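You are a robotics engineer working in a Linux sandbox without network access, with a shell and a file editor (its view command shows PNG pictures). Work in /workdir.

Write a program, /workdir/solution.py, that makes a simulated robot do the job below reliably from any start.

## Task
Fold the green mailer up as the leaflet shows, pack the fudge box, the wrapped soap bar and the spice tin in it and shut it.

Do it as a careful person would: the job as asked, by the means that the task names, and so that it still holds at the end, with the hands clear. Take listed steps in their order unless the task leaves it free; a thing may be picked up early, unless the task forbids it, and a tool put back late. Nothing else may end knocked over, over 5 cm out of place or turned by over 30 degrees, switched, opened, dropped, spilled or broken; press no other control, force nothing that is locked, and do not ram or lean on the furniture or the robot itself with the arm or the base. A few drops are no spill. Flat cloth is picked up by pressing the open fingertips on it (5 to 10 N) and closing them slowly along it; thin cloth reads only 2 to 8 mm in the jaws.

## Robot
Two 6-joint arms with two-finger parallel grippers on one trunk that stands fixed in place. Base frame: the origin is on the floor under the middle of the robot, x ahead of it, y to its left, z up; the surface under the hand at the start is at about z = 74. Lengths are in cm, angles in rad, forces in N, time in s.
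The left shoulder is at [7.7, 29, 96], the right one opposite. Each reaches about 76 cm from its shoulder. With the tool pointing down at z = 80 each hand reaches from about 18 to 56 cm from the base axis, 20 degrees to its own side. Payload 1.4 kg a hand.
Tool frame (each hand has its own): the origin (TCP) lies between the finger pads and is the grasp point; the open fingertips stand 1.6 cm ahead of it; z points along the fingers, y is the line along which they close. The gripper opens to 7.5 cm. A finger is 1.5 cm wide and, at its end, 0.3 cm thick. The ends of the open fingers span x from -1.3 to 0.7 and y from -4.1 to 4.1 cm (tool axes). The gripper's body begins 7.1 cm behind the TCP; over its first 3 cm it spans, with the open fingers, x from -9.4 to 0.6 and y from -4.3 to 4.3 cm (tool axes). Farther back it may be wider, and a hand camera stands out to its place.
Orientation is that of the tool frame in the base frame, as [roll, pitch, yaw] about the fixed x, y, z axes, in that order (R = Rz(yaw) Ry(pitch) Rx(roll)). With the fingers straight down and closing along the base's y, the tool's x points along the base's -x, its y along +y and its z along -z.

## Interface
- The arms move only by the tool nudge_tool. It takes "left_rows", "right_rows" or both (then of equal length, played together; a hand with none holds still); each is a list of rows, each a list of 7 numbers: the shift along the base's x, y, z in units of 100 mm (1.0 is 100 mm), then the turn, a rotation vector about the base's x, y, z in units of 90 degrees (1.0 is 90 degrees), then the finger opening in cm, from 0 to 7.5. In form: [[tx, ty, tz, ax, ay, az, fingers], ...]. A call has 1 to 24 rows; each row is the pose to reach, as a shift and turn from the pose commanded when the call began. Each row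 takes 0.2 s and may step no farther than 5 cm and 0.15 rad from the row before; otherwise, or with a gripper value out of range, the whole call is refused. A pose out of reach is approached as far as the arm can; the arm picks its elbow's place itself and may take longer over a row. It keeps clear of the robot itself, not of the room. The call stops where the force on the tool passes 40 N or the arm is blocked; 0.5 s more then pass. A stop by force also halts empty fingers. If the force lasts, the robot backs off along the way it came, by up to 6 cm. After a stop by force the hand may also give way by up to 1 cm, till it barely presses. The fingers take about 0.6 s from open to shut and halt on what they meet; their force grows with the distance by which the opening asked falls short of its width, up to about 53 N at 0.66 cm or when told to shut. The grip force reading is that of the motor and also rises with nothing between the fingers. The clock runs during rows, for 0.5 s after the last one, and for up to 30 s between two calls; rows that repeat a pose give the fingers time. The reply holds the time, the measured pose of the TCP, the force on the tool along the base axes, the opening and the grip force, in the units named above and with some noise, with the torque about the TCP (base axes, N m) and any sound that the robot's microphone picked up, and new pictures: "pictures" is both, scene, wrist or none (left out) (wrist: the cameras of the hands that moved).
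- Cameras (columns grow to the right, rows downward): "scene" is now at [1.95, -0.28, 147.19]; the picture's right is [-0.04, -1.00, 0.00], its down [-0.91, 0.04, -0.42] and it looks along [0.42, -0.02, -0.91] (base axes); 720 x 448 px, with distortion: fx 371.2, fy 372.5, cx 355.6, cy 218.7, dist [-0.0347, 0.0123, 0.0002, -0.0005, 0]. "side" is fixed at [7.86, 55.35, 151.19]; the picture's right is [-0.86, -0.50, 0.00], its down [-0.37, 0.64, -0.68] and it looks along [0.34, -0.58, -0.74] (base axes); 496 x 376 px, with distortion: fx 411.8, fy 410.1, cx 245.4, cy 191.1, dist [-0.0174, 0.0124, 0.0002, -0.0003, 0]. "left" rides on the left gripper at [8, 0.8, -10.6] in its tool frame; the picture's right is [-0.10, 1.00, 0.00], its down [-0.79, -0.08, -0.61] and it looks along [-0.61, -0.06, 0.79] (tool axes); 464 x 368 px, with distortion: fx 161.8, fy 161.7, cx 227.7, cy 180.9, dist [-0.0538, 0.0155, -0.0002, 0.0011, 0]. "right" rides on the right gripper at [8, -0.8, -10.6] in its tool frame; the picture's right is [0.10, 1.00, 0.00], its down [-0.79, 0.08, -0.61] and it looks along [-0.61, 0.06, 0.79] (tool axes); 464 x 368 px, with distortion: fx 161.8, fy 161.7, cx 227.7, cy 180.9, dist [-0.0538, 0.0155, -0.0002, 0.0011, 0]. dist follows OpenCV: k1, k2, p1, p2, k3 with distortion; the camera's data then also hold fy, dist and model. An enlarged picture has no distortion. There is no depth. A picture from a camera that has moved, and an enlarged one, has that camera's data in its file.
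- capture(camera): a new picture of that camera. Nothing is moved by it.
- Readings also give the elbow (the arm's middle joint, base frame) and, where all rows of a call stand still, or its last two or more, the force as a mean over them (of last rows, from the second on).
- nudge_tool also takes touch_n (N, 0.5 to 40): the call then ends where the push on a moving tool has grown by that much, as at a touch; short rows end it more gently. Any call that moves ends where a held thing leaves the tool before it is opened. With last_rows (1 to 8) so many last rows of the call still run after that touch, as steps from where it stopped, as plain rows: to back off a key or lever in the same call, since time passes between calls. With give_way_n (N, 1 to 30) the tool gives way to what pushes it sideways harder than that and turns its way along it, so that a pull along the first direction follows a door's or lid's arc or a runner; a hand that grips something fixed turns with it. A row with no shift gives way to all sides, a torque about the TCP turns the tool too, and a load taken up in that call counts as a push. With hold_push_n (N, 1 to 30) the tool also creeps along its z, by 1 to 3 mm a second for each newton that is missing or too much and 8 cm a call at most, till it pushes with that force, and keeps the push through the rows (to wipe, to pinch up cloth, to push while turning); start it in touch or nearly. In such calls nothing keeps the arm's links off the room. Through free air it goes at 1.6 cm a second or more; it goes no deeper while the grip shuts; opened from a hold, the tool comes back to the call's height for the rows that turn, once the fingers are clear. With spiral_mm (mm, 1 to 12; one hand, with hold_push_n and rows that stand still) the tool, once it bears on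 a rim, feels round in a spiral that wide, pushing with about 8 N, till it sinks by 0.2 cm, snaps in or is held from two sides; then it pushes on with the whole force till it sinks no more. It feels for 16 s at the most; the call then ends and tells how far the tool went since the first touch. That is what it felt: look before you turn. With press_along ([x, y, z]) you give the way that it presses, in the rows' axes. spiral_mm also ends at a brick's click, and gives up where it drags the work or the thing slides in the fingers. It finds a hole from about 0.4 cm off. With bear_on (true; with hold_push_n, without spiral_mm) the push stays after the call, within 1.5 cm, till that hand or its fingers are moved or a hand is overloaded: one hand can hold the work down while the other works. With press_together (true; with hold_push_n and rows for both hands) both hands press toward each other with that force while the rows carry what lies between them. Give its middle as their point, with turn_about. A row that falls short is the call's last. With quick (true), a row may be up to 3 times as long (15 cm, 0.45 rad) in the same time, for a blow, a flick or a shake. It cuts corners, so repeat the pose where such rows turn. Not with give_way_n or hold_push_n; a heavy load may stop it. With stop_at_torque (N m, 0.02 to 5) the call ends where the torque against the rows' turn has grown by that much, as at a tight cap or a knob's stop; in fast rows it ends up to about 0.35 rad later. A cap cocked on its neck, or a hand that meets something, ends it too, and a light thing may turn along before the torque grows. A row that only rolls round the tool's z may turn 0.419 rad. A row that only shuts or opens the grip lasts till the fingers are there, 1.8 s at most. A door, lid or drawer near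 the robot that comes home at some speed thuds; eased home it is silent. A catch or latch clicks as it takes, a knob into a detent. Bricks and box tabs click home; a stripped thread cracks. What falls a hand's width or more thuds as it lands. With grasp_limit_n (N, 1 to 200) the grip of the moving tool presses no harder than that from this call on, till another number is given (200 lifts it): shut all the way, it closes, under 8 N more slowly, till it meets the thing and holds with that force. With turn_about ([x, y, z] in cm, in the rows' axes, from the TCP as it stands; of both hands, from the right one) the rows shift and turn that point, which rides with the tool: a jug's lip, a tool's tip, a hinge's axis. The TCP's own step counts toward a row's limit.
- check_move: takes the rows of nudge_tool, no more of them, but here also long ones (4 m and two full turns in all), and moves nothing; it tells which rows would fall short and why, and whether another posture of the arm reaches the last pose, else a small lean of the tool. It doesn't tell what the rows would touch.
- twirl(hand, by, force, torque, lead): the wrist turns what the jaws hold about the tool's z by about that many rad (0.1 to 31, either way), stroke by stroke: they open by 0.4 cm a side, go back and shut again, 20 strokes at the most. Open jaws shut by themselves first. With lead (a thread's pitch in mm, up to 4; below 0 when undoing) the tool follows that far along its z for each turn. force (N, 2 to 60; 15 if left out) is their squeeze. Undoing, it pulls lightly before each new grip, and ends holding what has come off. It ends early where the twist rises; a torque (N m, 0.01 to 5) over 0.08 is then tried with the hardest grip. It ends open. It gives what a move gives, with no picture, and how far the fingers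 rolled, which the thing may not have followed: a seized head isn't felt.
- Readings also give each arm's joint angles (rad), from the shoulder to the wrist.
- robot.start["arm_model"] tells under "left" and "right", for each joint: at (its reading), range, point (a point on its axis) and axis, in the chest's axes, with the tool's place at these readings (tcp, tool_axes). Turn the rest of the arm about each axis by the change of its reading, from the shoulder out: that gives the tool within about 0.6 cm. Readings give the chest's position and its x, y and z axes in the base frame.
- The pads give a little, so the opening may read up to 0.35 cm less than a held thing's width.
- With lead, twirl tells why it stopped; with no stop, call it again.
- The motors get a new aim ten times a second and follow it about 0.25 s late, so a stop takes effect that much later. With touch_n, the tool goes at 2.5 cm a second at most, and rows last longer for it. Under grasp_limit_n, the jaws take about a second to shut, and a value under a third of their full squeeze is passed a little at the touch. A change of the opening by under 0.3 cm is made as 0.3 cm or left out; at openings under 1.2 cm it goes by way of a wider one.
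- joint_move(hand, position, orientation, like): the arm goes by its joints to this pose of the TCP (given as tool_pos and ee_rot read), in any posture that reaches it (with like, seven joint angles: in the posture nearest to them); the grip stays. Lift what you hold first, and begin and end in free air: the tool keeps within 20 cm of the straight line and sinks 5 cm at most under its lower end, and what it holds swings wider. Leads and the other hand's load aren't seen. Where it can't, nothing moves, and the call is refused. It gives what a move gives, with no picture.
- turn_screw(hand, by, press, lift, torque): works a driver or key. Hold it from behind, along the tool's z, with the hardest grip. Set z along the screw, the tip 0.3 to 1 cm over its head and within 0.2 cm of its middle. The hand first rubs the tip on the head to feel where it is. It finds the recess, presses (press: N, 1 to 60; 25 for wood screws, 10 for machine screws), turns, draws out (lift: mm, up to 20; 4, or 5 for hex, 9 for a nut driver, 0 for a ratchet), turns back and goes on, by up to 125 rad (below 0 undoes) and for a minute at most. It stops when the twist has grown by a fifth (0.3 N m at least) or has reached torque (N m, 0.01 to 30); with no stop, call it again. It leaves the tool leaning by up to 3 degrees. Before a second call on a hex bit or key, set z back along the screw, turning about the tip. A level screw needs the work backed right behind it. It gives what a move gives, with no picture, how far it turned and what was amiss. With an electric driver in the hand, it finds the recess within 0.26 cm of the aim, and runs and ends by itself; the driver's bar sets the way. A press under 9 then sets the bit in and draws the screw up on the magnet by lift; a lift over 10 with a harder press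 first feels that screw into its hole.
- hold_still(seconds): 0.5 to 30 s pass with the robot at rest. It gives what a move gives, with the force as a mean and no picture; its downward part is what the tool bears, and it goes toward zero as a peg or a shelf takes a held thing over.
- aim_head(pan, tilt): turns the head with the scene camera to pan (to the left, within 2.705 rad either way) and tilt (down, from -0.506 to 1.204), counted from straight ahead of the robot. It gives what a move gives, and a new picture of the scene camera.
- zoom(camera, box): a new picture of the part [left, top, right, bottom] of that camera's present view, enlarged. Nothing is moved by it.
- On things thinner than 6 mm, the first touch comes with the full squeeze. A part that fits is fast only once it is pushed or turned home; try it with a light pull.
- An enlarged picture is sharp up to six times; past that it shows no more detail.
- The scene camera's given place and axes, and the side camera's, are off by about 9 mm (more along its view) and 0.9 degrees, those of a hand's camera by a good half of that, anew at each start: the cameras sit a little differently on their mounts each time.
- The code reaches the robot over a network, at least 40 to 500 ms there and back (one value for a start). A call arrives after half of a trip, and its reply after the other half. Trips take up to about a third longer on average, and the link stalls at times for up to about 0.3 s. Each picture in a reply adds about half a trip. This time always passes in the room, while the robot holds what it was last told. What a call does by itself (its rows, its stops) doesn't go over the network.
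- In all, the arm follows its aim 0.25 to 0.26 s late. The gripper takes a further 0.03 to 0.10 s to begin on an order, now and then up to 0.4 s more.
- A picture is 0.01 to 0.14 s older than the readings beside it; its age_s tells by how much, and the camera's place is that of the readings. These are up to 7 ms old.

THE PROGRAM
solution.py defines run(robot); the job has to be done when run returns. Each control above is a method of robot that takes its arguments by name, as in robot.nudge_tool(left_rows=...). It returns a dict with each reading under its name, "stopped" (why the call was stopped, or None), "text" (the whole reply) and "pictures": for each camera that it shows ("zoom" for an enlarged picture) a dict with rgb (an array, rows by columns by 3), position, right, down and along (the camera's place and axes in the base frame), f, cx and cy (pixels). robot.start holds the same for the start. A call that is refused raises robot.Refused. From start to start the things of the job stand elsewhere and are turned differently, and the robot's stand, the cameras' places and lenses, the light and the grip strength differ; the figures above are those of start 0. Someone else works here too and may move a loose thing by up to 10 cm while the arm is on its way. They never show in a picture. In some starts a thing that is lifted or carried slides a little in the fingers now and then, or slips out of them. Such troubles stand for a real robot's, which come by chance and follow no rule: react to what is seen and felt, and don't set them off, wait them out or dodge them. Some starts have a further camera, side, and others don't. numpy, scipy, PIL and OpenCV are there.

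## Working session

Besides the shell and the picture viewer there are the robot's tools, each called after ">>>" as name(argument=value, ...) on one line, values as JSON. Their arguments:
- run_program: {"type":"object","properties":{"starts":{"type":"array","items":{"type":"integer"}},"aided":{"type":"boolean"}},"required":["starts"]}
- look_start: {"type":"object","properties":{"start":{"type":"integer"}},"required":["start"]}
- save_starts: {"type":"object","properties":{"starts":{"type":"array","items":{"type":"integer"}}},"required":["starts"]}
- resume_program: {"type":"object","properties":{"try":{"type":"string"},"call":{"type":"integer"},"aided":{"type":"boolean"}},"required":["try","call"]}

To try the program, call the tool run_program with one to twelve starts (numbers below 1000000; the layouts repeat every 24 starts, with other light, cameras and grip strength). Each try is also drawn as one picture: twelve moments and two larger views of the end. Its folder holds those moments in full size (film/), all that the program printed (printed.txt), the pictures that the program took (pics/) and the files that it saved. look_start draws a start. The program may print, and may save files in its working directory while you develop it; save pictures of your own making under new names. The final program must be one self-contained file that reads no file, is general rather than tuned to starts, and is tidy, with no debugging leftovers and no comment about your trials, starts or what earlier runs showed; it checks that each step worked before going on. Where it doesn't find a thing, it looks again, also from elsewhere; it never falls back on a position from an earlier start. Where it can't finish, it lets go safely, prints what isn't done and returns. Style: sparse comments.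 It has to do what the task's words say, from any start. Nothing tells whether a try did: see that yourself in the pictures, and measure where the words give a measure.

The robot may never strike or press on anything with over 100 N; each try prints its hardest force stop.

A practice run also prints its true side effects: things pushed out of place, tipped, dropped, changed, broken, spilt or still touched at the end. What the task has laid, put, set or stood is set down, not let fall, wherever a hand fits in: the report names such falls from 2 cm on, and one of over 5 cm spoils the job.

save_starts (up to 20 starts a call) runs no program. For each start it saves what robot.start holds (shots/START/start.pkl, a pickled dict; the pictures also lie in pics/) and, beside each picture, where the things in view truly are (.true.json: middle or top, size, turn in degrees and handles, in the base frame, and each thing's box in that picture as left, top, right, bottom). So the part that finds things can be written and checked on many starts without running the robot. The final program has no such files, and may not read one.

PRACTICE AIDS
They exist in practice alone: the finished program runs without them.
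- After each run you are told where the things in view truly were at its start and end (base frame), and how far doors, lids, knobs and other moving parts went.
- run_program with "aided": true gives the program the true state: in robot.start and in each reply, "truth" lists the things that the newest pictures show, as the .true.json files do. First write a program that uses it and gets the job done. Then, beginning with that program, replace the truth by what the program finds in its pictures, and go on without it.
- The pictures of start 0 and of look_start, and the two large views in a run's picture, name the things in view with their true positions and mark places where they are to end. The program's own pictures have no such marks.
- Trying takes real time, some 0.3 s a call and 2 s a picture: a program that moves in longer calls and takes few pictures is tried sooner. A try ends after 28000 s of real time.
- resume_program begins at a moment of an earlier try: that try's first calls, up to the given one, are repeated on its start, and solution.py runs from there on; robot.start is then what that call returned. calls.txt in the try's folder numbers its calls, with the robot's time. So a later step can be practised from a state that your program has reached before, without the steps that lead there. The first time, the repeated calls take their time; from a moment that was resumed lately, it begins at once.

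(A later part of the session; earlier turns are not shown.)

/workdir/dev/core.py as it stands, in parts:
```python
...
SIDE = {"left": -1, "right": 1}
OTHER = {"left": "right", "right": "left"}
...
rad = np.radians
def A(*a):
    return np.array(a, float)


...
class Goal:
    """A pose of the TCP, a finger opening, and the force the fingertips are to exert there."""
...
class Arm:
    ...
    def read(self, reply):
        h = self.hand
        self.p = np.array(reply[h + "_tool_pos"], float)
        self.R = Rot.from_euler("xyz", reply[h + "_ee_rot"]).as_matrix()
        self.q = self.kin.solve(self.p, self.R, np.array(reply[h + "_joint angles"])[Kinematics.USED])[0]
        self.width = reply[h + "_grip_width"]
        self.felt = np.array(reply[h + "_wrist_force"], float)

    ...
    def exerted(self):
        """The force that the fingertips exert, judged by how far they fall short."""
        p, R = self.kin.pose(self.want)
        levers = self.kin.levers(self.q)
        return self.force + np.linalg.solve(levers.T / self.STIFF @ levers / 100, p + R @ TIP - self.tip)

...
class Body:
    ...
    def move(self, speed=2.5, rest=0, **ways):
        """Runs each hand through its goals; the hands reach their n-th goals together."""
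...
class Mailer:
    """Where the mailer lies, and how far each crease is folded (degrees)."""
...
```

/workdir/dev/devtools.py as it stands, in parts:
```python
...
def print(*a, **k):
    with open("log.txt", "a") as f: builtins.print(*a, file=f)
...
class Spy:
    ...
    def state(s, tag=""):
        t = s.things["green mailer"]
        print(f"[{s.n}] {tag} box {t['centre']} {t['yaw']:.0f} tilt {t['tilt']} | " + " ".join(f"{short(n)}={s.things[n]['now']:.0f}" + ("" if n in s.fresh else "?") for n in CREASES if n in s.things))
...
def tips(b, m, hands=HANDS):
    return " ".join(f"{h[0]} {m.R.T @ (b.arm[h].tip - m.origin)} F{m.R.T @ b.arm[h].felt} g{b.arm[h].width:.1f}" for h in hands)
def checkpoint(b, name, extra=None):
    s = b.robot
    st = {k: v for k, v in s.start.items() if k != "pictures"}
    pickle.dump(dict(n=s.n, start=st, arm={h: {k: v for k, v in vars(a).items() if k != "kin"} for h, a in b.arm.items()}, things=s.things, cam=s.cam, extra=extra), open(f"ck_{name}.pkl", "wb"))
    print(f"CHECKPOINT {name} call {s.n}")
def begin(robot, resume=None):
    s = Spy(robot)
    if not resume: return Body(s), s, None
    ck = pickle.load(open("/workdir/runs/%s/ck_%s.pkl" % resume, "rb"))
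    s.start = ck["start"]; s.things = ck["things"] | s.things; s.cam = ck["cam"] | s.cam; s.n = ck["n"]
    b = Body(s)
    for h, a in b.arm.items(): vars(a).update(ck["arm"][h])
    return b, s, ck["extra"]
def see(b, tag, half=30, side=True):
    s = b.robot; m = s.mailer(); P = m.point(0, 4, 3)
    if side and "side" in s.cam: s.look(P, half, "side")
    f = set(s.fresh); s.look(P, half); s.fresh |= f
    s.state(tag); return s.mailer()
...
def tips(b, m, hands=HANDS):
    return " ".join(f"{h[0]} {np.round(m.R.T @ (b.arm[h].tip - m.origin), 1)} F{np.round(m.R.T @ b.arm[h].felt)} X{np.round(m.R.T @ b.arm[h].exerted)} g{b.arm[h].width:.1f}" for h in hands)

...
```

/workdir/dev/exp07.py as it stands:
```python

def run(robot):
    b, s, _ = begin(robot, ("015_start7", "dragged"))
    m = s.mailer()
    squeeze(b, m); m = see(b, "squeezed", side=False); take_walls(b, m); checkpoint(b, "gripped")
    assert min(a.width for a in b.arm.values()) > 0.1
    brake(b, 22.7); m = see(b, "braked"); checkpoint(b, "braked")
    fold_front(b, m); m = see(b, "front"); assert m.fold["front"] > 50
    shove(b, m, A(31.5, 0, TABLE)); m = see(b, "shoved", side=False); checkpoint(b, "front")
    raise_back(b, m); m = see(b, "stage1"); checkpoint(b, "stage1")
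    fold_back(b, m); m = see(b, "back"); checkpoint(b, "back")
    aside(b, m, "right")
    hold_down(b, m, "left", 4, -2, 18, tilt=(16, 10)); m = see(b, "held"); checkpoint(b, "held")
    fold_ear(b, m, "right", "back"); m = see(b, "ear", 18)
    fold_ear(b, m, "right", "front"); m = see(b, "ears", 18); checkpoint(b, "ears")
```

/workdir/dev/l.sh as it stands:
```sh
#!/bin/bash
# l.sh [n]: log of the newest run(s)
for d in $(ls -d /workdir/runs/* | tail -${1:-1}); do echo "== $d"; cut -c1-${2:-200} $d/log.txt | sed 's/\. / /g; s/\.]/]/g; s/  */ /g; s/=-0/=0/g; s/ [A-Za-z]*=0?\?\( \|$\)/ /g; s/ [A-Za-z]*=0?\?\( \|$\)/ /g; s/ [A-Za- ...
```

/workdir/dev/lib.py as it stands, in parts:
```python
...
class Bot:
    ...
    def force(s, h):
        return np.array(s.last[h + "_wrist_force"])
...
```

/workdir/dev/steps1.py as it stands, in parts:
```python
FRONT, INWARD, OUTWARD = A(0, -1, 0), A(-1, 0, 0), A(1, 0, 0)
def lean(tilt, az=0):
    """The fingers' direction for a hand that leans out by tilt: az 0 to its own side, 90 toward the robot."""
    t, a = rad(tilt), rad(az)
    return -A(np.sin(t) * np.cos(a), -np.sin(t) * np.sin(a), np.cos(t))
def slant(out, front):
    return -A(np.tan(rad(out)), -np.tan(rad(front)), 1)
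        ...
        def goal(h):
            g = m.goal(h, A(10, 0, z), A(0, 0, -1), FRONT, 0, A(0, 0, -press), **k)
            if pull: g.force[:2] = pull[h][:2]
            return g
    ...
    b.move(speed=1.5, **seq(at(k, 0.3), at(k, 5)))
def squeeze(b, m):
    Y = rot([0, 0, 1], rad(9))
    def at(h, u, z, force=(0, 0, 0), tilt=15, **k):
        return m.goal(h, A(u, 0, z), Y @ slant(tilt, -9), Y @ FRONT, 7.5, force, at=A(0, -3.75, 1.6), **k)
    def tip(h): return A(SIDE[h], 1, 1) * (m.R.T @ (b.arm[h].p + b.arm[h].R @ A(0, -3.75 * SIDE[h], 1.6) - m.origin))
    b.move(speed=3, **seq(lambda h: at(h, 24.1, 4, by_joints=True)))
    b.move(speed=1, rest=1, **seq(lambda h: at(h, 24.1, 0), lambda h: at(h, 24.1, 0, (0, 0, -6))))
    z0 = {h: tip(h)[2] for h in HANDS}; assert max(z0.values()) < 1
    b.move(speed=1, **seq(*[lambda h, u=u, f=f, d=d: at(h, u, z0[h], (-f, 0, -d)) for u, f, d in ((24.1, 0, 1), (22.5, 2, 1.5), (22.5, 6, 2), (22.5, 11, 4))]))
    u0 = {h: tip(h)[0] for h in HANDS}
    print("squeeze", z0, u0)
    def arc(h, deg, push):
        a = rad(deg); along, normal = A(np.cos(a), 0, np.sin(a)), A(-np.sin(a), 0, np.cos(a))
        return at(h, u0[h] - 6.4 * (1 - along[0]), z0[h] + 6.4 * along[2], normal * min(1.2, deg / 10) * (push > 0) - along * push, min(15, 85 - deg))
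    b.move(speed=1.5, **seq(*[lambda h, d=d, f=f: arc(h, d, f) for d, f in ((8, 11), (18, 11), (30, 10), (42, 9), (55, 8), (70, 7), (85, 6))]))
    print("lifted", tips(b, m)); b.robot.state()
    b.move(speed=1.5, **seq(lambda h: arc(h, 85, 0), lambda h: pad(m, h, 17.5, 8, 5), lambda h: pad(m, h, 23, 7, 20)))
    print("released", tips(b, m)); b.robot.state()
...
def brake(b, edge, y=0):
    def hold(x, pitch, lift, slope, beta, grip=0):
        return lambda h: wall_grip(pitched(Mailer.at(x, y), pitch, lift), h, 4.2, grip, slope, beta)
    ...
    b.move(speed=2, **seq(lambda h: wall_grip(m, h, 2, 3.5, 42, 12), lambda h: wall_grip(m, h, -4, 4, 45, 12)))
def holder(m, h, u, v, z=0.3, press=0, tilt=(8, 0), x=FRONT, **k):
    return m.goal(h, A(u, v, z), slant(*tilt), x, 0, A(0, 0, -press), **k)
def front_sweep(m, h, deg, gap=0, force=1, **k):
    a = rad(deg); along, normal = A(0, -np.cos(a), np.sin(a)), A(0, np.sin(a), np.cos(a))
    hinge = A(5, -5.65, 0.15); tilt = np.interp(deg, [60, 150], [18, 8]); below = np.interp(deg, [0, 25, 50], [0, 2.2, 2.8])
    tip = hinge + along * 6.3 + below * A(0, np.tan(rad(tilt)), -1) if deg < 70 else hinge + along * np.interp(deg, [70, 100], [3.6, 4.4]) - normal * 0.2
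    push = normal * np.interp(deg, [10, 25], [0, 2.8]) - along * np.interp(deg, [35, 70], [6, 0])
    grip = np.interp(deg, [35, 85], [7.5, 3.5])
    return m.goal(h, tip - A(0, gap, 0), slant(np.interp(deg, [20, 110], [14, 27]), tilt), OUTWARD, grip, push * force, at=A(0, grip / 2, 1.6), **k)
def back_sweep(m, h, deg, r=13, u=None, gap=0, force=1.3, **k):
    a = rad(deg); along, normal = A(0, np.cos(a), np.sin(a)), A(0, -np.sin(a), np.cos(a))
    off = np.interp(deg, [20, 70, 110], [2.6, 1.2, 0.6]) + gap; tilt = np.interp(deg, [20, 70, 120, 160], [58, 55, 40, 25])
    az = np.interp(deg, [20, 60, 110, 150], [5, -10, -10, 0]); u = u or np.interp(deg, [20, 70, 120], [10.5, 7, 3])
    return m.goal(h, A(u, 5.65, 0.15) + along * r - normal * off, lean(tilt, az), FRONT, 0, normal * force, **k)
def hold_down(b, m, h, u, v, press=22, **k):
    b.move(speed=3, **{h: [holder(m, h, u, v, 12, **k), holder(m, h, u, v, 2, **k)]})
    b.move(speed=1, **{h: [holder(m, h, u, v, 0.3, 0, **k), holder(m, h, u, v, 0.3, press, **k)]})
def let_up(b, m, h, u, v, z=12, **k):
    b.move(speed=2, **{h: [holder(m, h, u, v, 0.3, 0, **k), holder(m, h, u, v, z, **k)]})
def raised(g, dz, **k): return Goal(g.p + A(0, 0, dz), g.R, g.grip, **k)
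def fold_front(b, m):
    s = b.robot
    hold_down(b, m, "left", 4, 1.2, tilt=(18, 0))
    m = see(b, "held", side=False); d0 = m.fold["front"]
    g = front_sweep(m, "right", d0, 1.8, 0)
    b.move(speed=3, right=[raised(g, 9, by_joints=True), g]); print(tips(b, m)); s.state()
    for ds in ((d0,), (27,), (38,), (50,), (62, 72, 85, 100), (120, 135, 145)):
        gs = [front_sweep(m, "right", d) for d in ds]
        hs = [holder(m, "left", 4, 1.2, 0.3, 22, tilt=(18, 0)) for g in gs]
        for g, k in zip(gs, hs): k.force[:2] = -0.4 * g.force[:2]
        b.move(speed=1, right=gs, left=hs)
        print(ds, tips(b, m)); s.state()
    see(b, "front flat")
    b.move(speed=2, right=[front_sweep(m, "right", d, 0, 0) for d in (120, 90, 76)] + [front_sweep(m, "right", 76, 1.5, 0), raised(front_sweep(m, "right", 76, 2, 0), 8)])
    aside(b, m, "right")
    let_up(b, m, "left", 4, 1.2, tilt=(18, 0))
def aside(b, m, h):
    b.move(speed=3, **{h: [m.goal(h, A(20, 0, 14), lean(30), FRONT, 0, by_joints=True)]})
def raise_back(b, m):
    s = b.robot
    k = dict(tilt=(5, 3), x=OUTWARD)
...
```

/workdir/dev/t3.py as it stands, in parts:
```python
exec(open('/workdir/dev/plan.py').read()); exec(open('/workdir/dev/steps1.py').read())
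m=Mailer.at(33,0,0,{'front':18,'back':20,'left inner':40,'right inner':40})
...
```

```bash
cd /workdir
python3 - <<'E'
s=open('dev/steps1.py').read()
a=s.index('def holder')
s=s[:a]+'''def holder(m, h, u, v, z=0.3, press=0, tilt=(8, 0), x=FRONT, **k):
    return m.goal(h, A(u, v, z), slant(*tilt), x, 0, A(0, 0, -press), **k)
def hold_down(b, m, h, u, v, press=22, **k):
    b.move(speed=3, **{h: [holder(m, h, u, v, 12, by_joints=True, **k), holder(m, h, u, v, 2, **k)]})
    b.move(speed=1, **{h: [holder(m, h, u, v, 0.3, 0, **k), holder(m, h, u, v, 0.3, press, **k)]})
    b.hold = holder(m, h, u, v, 0.3, press, **k)
def let_up(b, h, z=12):
    g = b.hold
    b.move(speed=2, **{h: [Goal(g.p, g.R), Goal(g.p - g.R[:, 2] * z, g.R)]})
def raised(g, dz, **k): return Goal(g.p + A(0, 0, dz), g.R, g.grip, **k)
def backed(g, d, **k): return Goal(g.p - g.R[:, 2] * d, g.R, g.grip, **k)
def aside(b, m, h):
    b.move(speed=3, **{h: [m.goal(h, A(20, 0, 14), lean(30), FRONT, 0, by_joints=True)]})
def stroke(m, h, tip, z, x, grip, normal, force, extra=(0, 0, 0), **k):
    g = m.goal(h, tip, z, x, grip, extra, **k)
    g.normal, g.need = m.R @ (normal * A(SIDE[h], 1, 1)), force
    return g
def sweep(b, m, h, path, legs, speed=1.2):
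    gain = 1
    for leg in legs:
        goals, holds = [path(d) for d in leg], []
        for g in goals:
            g.force = g.force + g.normal * g.need * gain
            holds.append(Goal(b.hold.p, b.hold.R, 0, b.hold.force - g.force * A(0.6, 0.6, 0)))
        b.move(speed=speed, **{h: goals, OTHER[h]: holds})
        if g.need: gain = np.clip(b.arm[h].exerted @ g.normal / g.need, 0.8, 1.8)
        print(leg, f"gain {gain:.1f}", tips(b, m)); b.robot.state()
def slack(g): return Goal(g.p, g.R, g.grip)
def front_sweep(m, h, deg, gap=0, **k):
    a = rad(deg); along, normal = A(0, -np.cos(a), np.sin(a)), A(0, np.sin(a), np.cos(a))
    hinge = A(5, -5.65, 0.15); tilt = np.interp(deg, [60, 150], [18, 8]); below = min(1.6, 6.3 * np.sin(rad(m.fold["front"])))
    tip = hinge + along * 6.3 + below * A(0, np.tan(rad(tilt)), -1) if deg < 72 else hinge + along * 4.65 - normal * 0.2
    grip = np.interp(deg, [50, 100], [7.5, 4])
    return stroke(m, h, tip - A(0, gap, 0), slant(np.interp(deg, [20, 110], [14, 27]), tilt), OUTWARD, grip, normal,
                  np.interp(deg - m.fold["front"], [0, 15, 60, 80], [0, 4.2, 4.5, 5.5]), -along * np.interp(deg, [30, 60], [6, 0]), at=A(0, grip / 2, 1.6), **k)
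def back_sweep(m, h, deg, r=13, u=None, gap=0, **k):
    a = rad(deg); along, normal = A(0, np.cos(a), np.sin(a)), A(0, -np.sin(a), np.cos(a))
    off = np.interp(deg, [20, 70, 110], [2.6, 1.2, 0.6]) + gap; tilt = np.interp(deg, [20, 70, 120, 160], [58, 55, 40, 25])
    az = np.interp(deg, [20, 60, 110, 150], [5, -10, -10, 0]); u = u or np.interp(deg, [20, 70, 120], [10.5, 7, 3])
    return stroke(m, h, A(u, 5.65, 0.15) + along * r - normal * off, lean(tilt, az), FRONT, 0, normal, 27 / r, **k)
def fold_front(b, m):
    hold_down(b, m, "left", 4, 1.2, 28, tilt=(18, 0))
    m = see(b, "held", side=False); d0 = m.fold["front"]
    g = slack(front_sweep(m, "right", d0, 1.8))
    b.move(speed=3, right=[raised(g, 9, by_joints=True), g])
    sweep(b, m, "right", lambda d: front_sweep(m, "right", d), ((d0, 27, 38), (50, 62), (72, 85), (100, 115), (130, 142)), 1)
    see(b, "front flat")
    g = slack(front_sweep(m, "right", 73, 1.5))
    b.move(speed=2, right=[slack(front_sweep(m, "right", d)) for d in (120, 90, 73)] + [g, raised(g, 8)])
    aside(b, m, "right"); let_up(b, "left")
def raise_back(b, m):
    hold_down(b, m, "left", 5.5, -2.5, 22, tilt=(5, 3), x=OUTWARD)
    m = see(b, "held", side=False); d0 = m.fold["back"]
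    g = slack(back_sweep(m, "right", d0, u=16.5, gap=0.3))
    b.move(speed=3, right=[raised(g, 12, by_joints=True), g])
    def path(d): return back_sweep(m, "right", d, u=np.interp(d, [20, 60], [9, 6.5]))
    b.move(speed=1.5, right=[slack(path(d0))])
    sweep(b, m, "right", path, ((35, 50), (65, 80), (92, 102)))
    g = slack(back_sweep(m, "right", 48, u=18))
    b.move(speed=2.5, right=[slack(path(d)) for d in (85, 65, 48)] + [g, raised(g, 5)])
    aside(b, m, "right"); let_up(b, "left")
def fold_back(b, m):
    hold_down(b, m, "left", 15.6, -1, 22, tilt=(32, 0))
    m = see(b, "held", side=False); d0 = m.fold["back"]
    g = slack(back_sweep(m, "right", d0 + 5, 11, u=17, gap=1))
    b.move(speed=3, right=[raised(g, 5, by_joints=True), g])
    def path(d): return back_sweep(m, "right", d, np.interp(d, [60, 80, 110, 150], [11, 13, 13, 9.5]))
    sweep(b, m, "right", path, ((d0 + 5, 75, 90), (105, 120), (135, 147)))
    see(b, "back flat")
    g = slack(back_sweep(m, "right", 72, 11, u=17))
    b.move(speed=2.5, right=[slack(path(d)) for d in (135, 115, 95, 72)] + [g])
    aside(b, m, "right"); let_up(b, "left")
def shove(b, m, to):
    hold_down(b, m, "left", 0, 0, 6)
    for s in (0.35, 0.7, 1, 1):
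        b.hold = g = holder(Mailer(m.origin + (to - m.origin) * s, m.R), "left", 0, 0, press=6); g.force[:2] = b.arm["left"].exerted[:2]
        b.move(speed=1.5, left=[g])
    let_up(b, "left")
def ear_sweep(m, h, wall, deg, d=3.8, gap=0, give=1, **k):
    s = 1 if wall == "back" else -1
    w = rad(m.fold[wall] + np.interp(deg, [0, 20, 60, 100, 140], [0, 10, 8, 0, -8]) * give); e = rad(deg)
    up, inner = A(0, s * np.cos(w), np.sin(w)), A(0, -s * np.sin(w), np.cos(w))
    along, normal = OUTWARD * np.cos(e) + inner * np.sin(e), inner * np.cos(e) - OUTWARD * np.sin(e)
    tip = A(9.5, s * 5.65, 0.15) + up * 2.2 + along * d - normal * (0.6 + gap)
    if wall == "back":
        z, x = slant(np.interp(deg, [0, 90], [42, 33]), np.interp(deg, [10, 90], [0, 36])), FRONT
    else:
        a = rad(np.clip(deg, 30, 90))
        z, x = slant(np.interp(deg, [0, 90], [10, 25]), np.interp(deg, [0, 90], [10, 12])), A(-np.cos(a), -np.sin(a), 0)
    return stroke(m, h, tip, z, x, 0, normal, 2, **k)
def fold_ear(b, m, h, wall):
    g = slack(ear_sweep(m, h, wall, 0, gap=1.5))
    b.move(speed=3, **{h: [backed(g, 8, by_joints=True), g]})
    sweep(b, m, h, lambda d: ear_sweep(m, h, wall, d), ((0, 20, 45), (70, 90), (115, 135, 146)))
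    see(b, "ear flat", 18)
    gs = [slack(ear_sweep(m, h, wall, d, give=0)) for d in (120, 95, 70)]
    b.move(speed=2, **{h: gs + [backed(gs[-1], 8)]})
'''
open('dev/steps1.py','w').write(s)
s=open('dev/exp07.py').read()
s=s.replace('("015_start7", "dragged")','("032_start7", "braked")')
s=s.replace('    squeeze(b','    #squeeze(b').replace('    assert min','    #assert min').replace('    brake(b','    #brake(b')
open('dev/exp07.py','w').write(s)
s=open('dev/devtools.py').read()
s=s.replace('cam=s.cam, extra=extra)','cam=s.cam, extra=extra, hold=vars(b.hold) if hasattr(b, "hold") else None)')
s=s.replace('    return b, s, ck["extra"]','    if ck.get("hold"): b.hold = Goal(0, 0); vars(b.hold).update(ck["hold"])\n    return b, s, ck["extra"]')
open('dev/devtools.py','w').write(s)
E
cat dev/core.py dev/devtools.py dev/steps1.py dev/exp07.py > solution.py
```

```text
(no output)
```

>>> resume_program(try="032_start7", call=35, aided=true)

```text
start 7: the program crashed; ended at 126 s after 31 calls; force stops 1, the hardest at 40 N; side effects: gift box is still touched; picture: runs/033_start7/film.png
truly, at the start (base frame, cm): green mailer middle [36.7, -3.3, 74.1], turned -53.0 degrees; fudge box middle [35.0, -34.4, 75.0], turned -104.0 degrees; green mailer inside top [37.0, -3.1, 74.3], turned -53.0 degrees; wrapped soap bar middle [49.4, -33.0, 75.0], turned -94.0 degrees; spice tin middle [44.8, 30.7, 75.0], turned -104.0 degrees; green mailer right front ear middle [37.0, -18.1, 74.1], turned to -0.0 degrees (shut 90.0, open 0.0); green mailer front wall middle [29.7, -8.5, 74.1], turned to 0.0 degrees (shut 90.0, open 0.0); green mailer right outer wall middle [44.4, -13.7, 74.1], turned to -0.0 degrees (shut 90.0, open 0.0); green mailer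 right wall top middle [46.4, -16.4, 74.1], turned to 0.0 degrees (shut 90.0, open 0.0); green mailer left outer wall middle [28.9, 7.0, 74.1], turned to -0.0 degrees (shut 90.0, open 0.0); green mailer left wall top middle [26.9, 9.7, 74.1], turned to 0.0 degrees (shut 90.0, open 0.0); green mailer right inner wall middle [48.4, -19.1, 74.1], turned to 0.0 degrees (shut 90.0, open 0.0); green mailer left front ear middle [22.6, 1.2, 74.1], turned to -0.0 degrees (shut 90.0, open 0.0); green mailer left inner wall middle [24.9, 12.4, 74.1], turned to 0.0 degrees (shut 90.0, open 0.0); green mailer left back ear middle [36.3, 11.4, 74.1], turned to 0.0 degrees (shut 90.0, open 0.0); green mailer back wall middle [43.6, 1.9, 74.1], turned to -0.0 degrees (shut 90.0, open 0.0)
truly, at the end (base frame, cm): green mailer middle [30.8, 0.6, 74.1], turned -90.0 degrees; fudge box middle [35.0, -34.4, 75.0], turned -104.0 degrees; green mailer inside top [31.2, 0.6, 74.3], turned -90.0 degrees; wrapped soap bar middle [49.4, -33.0, 75.0], turned -94.0 degrees; spice tin middle [44.8, 30.7, 75.0], turned -104.0 degrees; green mailer right lid wing middle [47.8, -10.4, 76.8], turned to 0.1 degrees (shut 90.0, open 0.0); green mailer left front ear middle [24.3, 12.6, 76.9], turned to -0.8 degrees (shut 90.0, open 0.0); green mailer left outer wall middle [30.8, 13.5, 74.1], turned to -0.0 degrees (shut 90.0, open 0.0); green mailer front wall middle [24.3, 0.7, 77.0], turned to 73.3 degrees (shut 90.0, open 0.0); green mailer left wall top middle [30.9, 16.9, 74.2], turned to 1.4 degrees (shut 90.0, open 0.0); green mailer right back ear middle [39.2, -11.4, 74.8], turned to 0.1 degrees (shut 90.0, open 0.0); green mailer left back ear middle [39.3, 12.6, 74.8], turned to 0.4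 degrees (shut 90.0, open 0.0); green mailer back wall middle [39.4, 0.6, 74.8], turned to 13.0 degrees (shut 90.0, open 0.0); green mailer left inner wall middle [30.9, 19.6, 76.0], turned to 37.4 degrees (shut 90.0, open 0.0); green mailer lid middle [47.8, 0.6, 76.7], turned to -0.2 degrees (shut 90.0, open 0.0); green mailer tuck flap middle [55.7, 0.5, 78.6], turned to 1.2 degrees (shut 90.0, open 0.0)
truly, parts that move: green mailer right front ear turns from 90 (shut) to 0 (open) degrees: -0 at the start, -6.7 to 0.1 on the way, -0.8 at the end; green mailer front wall turns from 90 (shut) to 0 (open) degrees: 0 at the start, 0 to 138.2 on the way, 73.3 at the end; green mailer right outer wall turns from 90 (shut) to 0 (open) degrees: -0 at the start, -27.3 to -0 on the way, -0 at the end; green mailer right wall top turns from 90 (shut) to 0 (open) degrees: 0 at the start, 0 to 9.7 on the way, 1.5 at the end; green mailer left outer wall turns from 90 (shut) to 0 (open) degrees: -0 at the start, -27.1 to 1 on the way, -0 at the end; green mailer left wall top turns from 90 (shut) to 0 (open) degrees: 0 at the start, 0 to 8.6 on the way, 1.4 at the end; green mailer right inner wall turns from 90 (shut) to 0 (open) degrees: 0 at the start, 0 to 85.8 on the way, 40.7 at the end; green mailer left front ear turns from 90 (shut) to 0 (open) degrees: -0 at the start, -6.7 to 0.1 on the way, -0.8 at the end
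Traceback (most recent call last):
  File "solution.py", line 603, in run
    raise_back(b, m); m = see(b, "stage1"); checkpoint(b, "stage1")
    ~~~~~~~~~~^^^^^^
  File "solution.py", line 553, in raise_back
    b.move(speed=1.5, right=[slack(path(d0))])
    ~~~~~~^^^^^^^^^^^^^^^^^^^^^^^^^^^^^^^^^^^^
  File "solution.py", line 195, in move
    return self.send({h: r + r[-1:] * rest for h, r in rows.items()}, **options)
           ~~~~~~~~~^^^^^^^^^^^^^^^^^^^^^^^^^^^^^^^^^^^^^^^^^^^^^^^^^^^^^^^^^^^^
  File "solution.py", line 421, in _strict
    see(b, "ABORT"); raise RuntimeError("stopped")
                     ^^^^^^^^^^^^^^^^^^^^^^^^^^^^^
RuntimeError: stopped
```

```bash
cd /workdir && dev/l.sh
```

```text
== /workdir/runs/033_start7
[38] held box [35.7, -0.7, 74.1] -90 tilt 0 | front=16 back=14 lid=1? LT=2 LI=38 RT=2 RI=42 
(15.6, 27, 38) gain 1.0 l [-4.3 0.6 -0.7] F[ 1 2 28] X[ -1 -3 -24] g0.0 r [ 5.2 -6.8 3.5] F[ 0 -7 -2] X[-0 7 0] g7.5
[40] box [35.7, -0.7, 74.1] -90 tilt 0 | front=31 back=14 LT=2 LI=38 RT=2 RI=42 
(50, 62) gain 1.2 l [-4.3 0.7 -0.7] F[ 1 1 29] X[ -1 -2 -24] g0.0 r [ 5.1 -5.5 5.1] F[ 0 -6 -1] X[-1 6 -0] g6.7
[41] box [35.8, -0.7, 74.1] -90 tilt 0 | front=54 back=14 LT=2 LI=38 RT=2 RI=42 
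(72, 85) gain 1.2 l [-4.3 0.6 -0.7] F[-1 3 28] X[ -1 -3 -24] g0.0 r [ 5.1 -3.5 5.8] F[ 1 -6 -2] X[-1 6 -2] g5.1
[42] box [35.8, -0.7, 74.1] -90 tilt 0 | front=85 back=14 LT=2 LI=38 RT=2 RI=42 
(100, 115) gain 0.8 l [-4.3 0.6 -0.7] F[-0 2 30] X[ -1 -3 -24] g0.0 r [ 5.1 -0.9 5 ] F[ 1 -6 2] X[ 0 4 -1] g4.1
[43] box [35.8, -0.7, 74.1] -90 tilt 0 | front=122 back=14 LT=2 LI=38? RT=2 RI=42 
(130, 142) gain 1.4 l [-4.3 0.8 -0.7] F[ 0 0 29] X[ -1 -1 -23] g0.0 r [4.9 0 4 ] F[ 2 -4 7] X[-1 4 -7] g4.0
[44] box [35.8, -0.7, 74.1] -90 tilt 0 | front=138 back=14 LT=2 LI=38? LFE=-5 RT=2 RI=42 RFE=-5 
[46] front flat box [35.8, -0.7, 74.1] -90 tilt 0 | front=138 back=14 LT=2 LI=38? LFE=-7 RT=2 RI=42 RFE=-7 
[51] front box [36.0, -0.6, 76.0] -90 tilt 15 | front=74 back=14 LO=-3 LT=2 LI=38 LFE=-1 LW=1? RO=-3 RT=2 RI=42 RFE=-1 
[59] shoved box [31.1, 0.6, 75.9] -90 tilt 14 | front=73 back=13 LO=-3 LT=1 LI=38? LFE=-1 LW=1? RO=-3 RT=2 RI=41 RFE=-1 
CHECKPOINT front call 59
[62] held box [30.8, 0.6, 74.1] -90 tilt 0 | front=73 back=13 LT=1 LI=37 LFE=-1 LW=1? RT=2 RI=41 RFE=-1? 
 >>[64] stopped in row 4 (right hand): the force on the tool passed its limit at 40 N (the readings are from after the stop); the commanded pose is now the measured one
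[66] ABORT box [30.8, 0.6, 74.1] -90 tilt 0 | front=73 back=13 flap=1 LT=1 LI=37 LFE=-1 LW=1? RT=2? RI=41? RFE=-1? 
    see(b, "ABORT"); raise RuntimeError("stopped")
                     ^^^^^^^^^^^^^^^^^^^^^^^^^^^^^
RuntimeError: stopped
```

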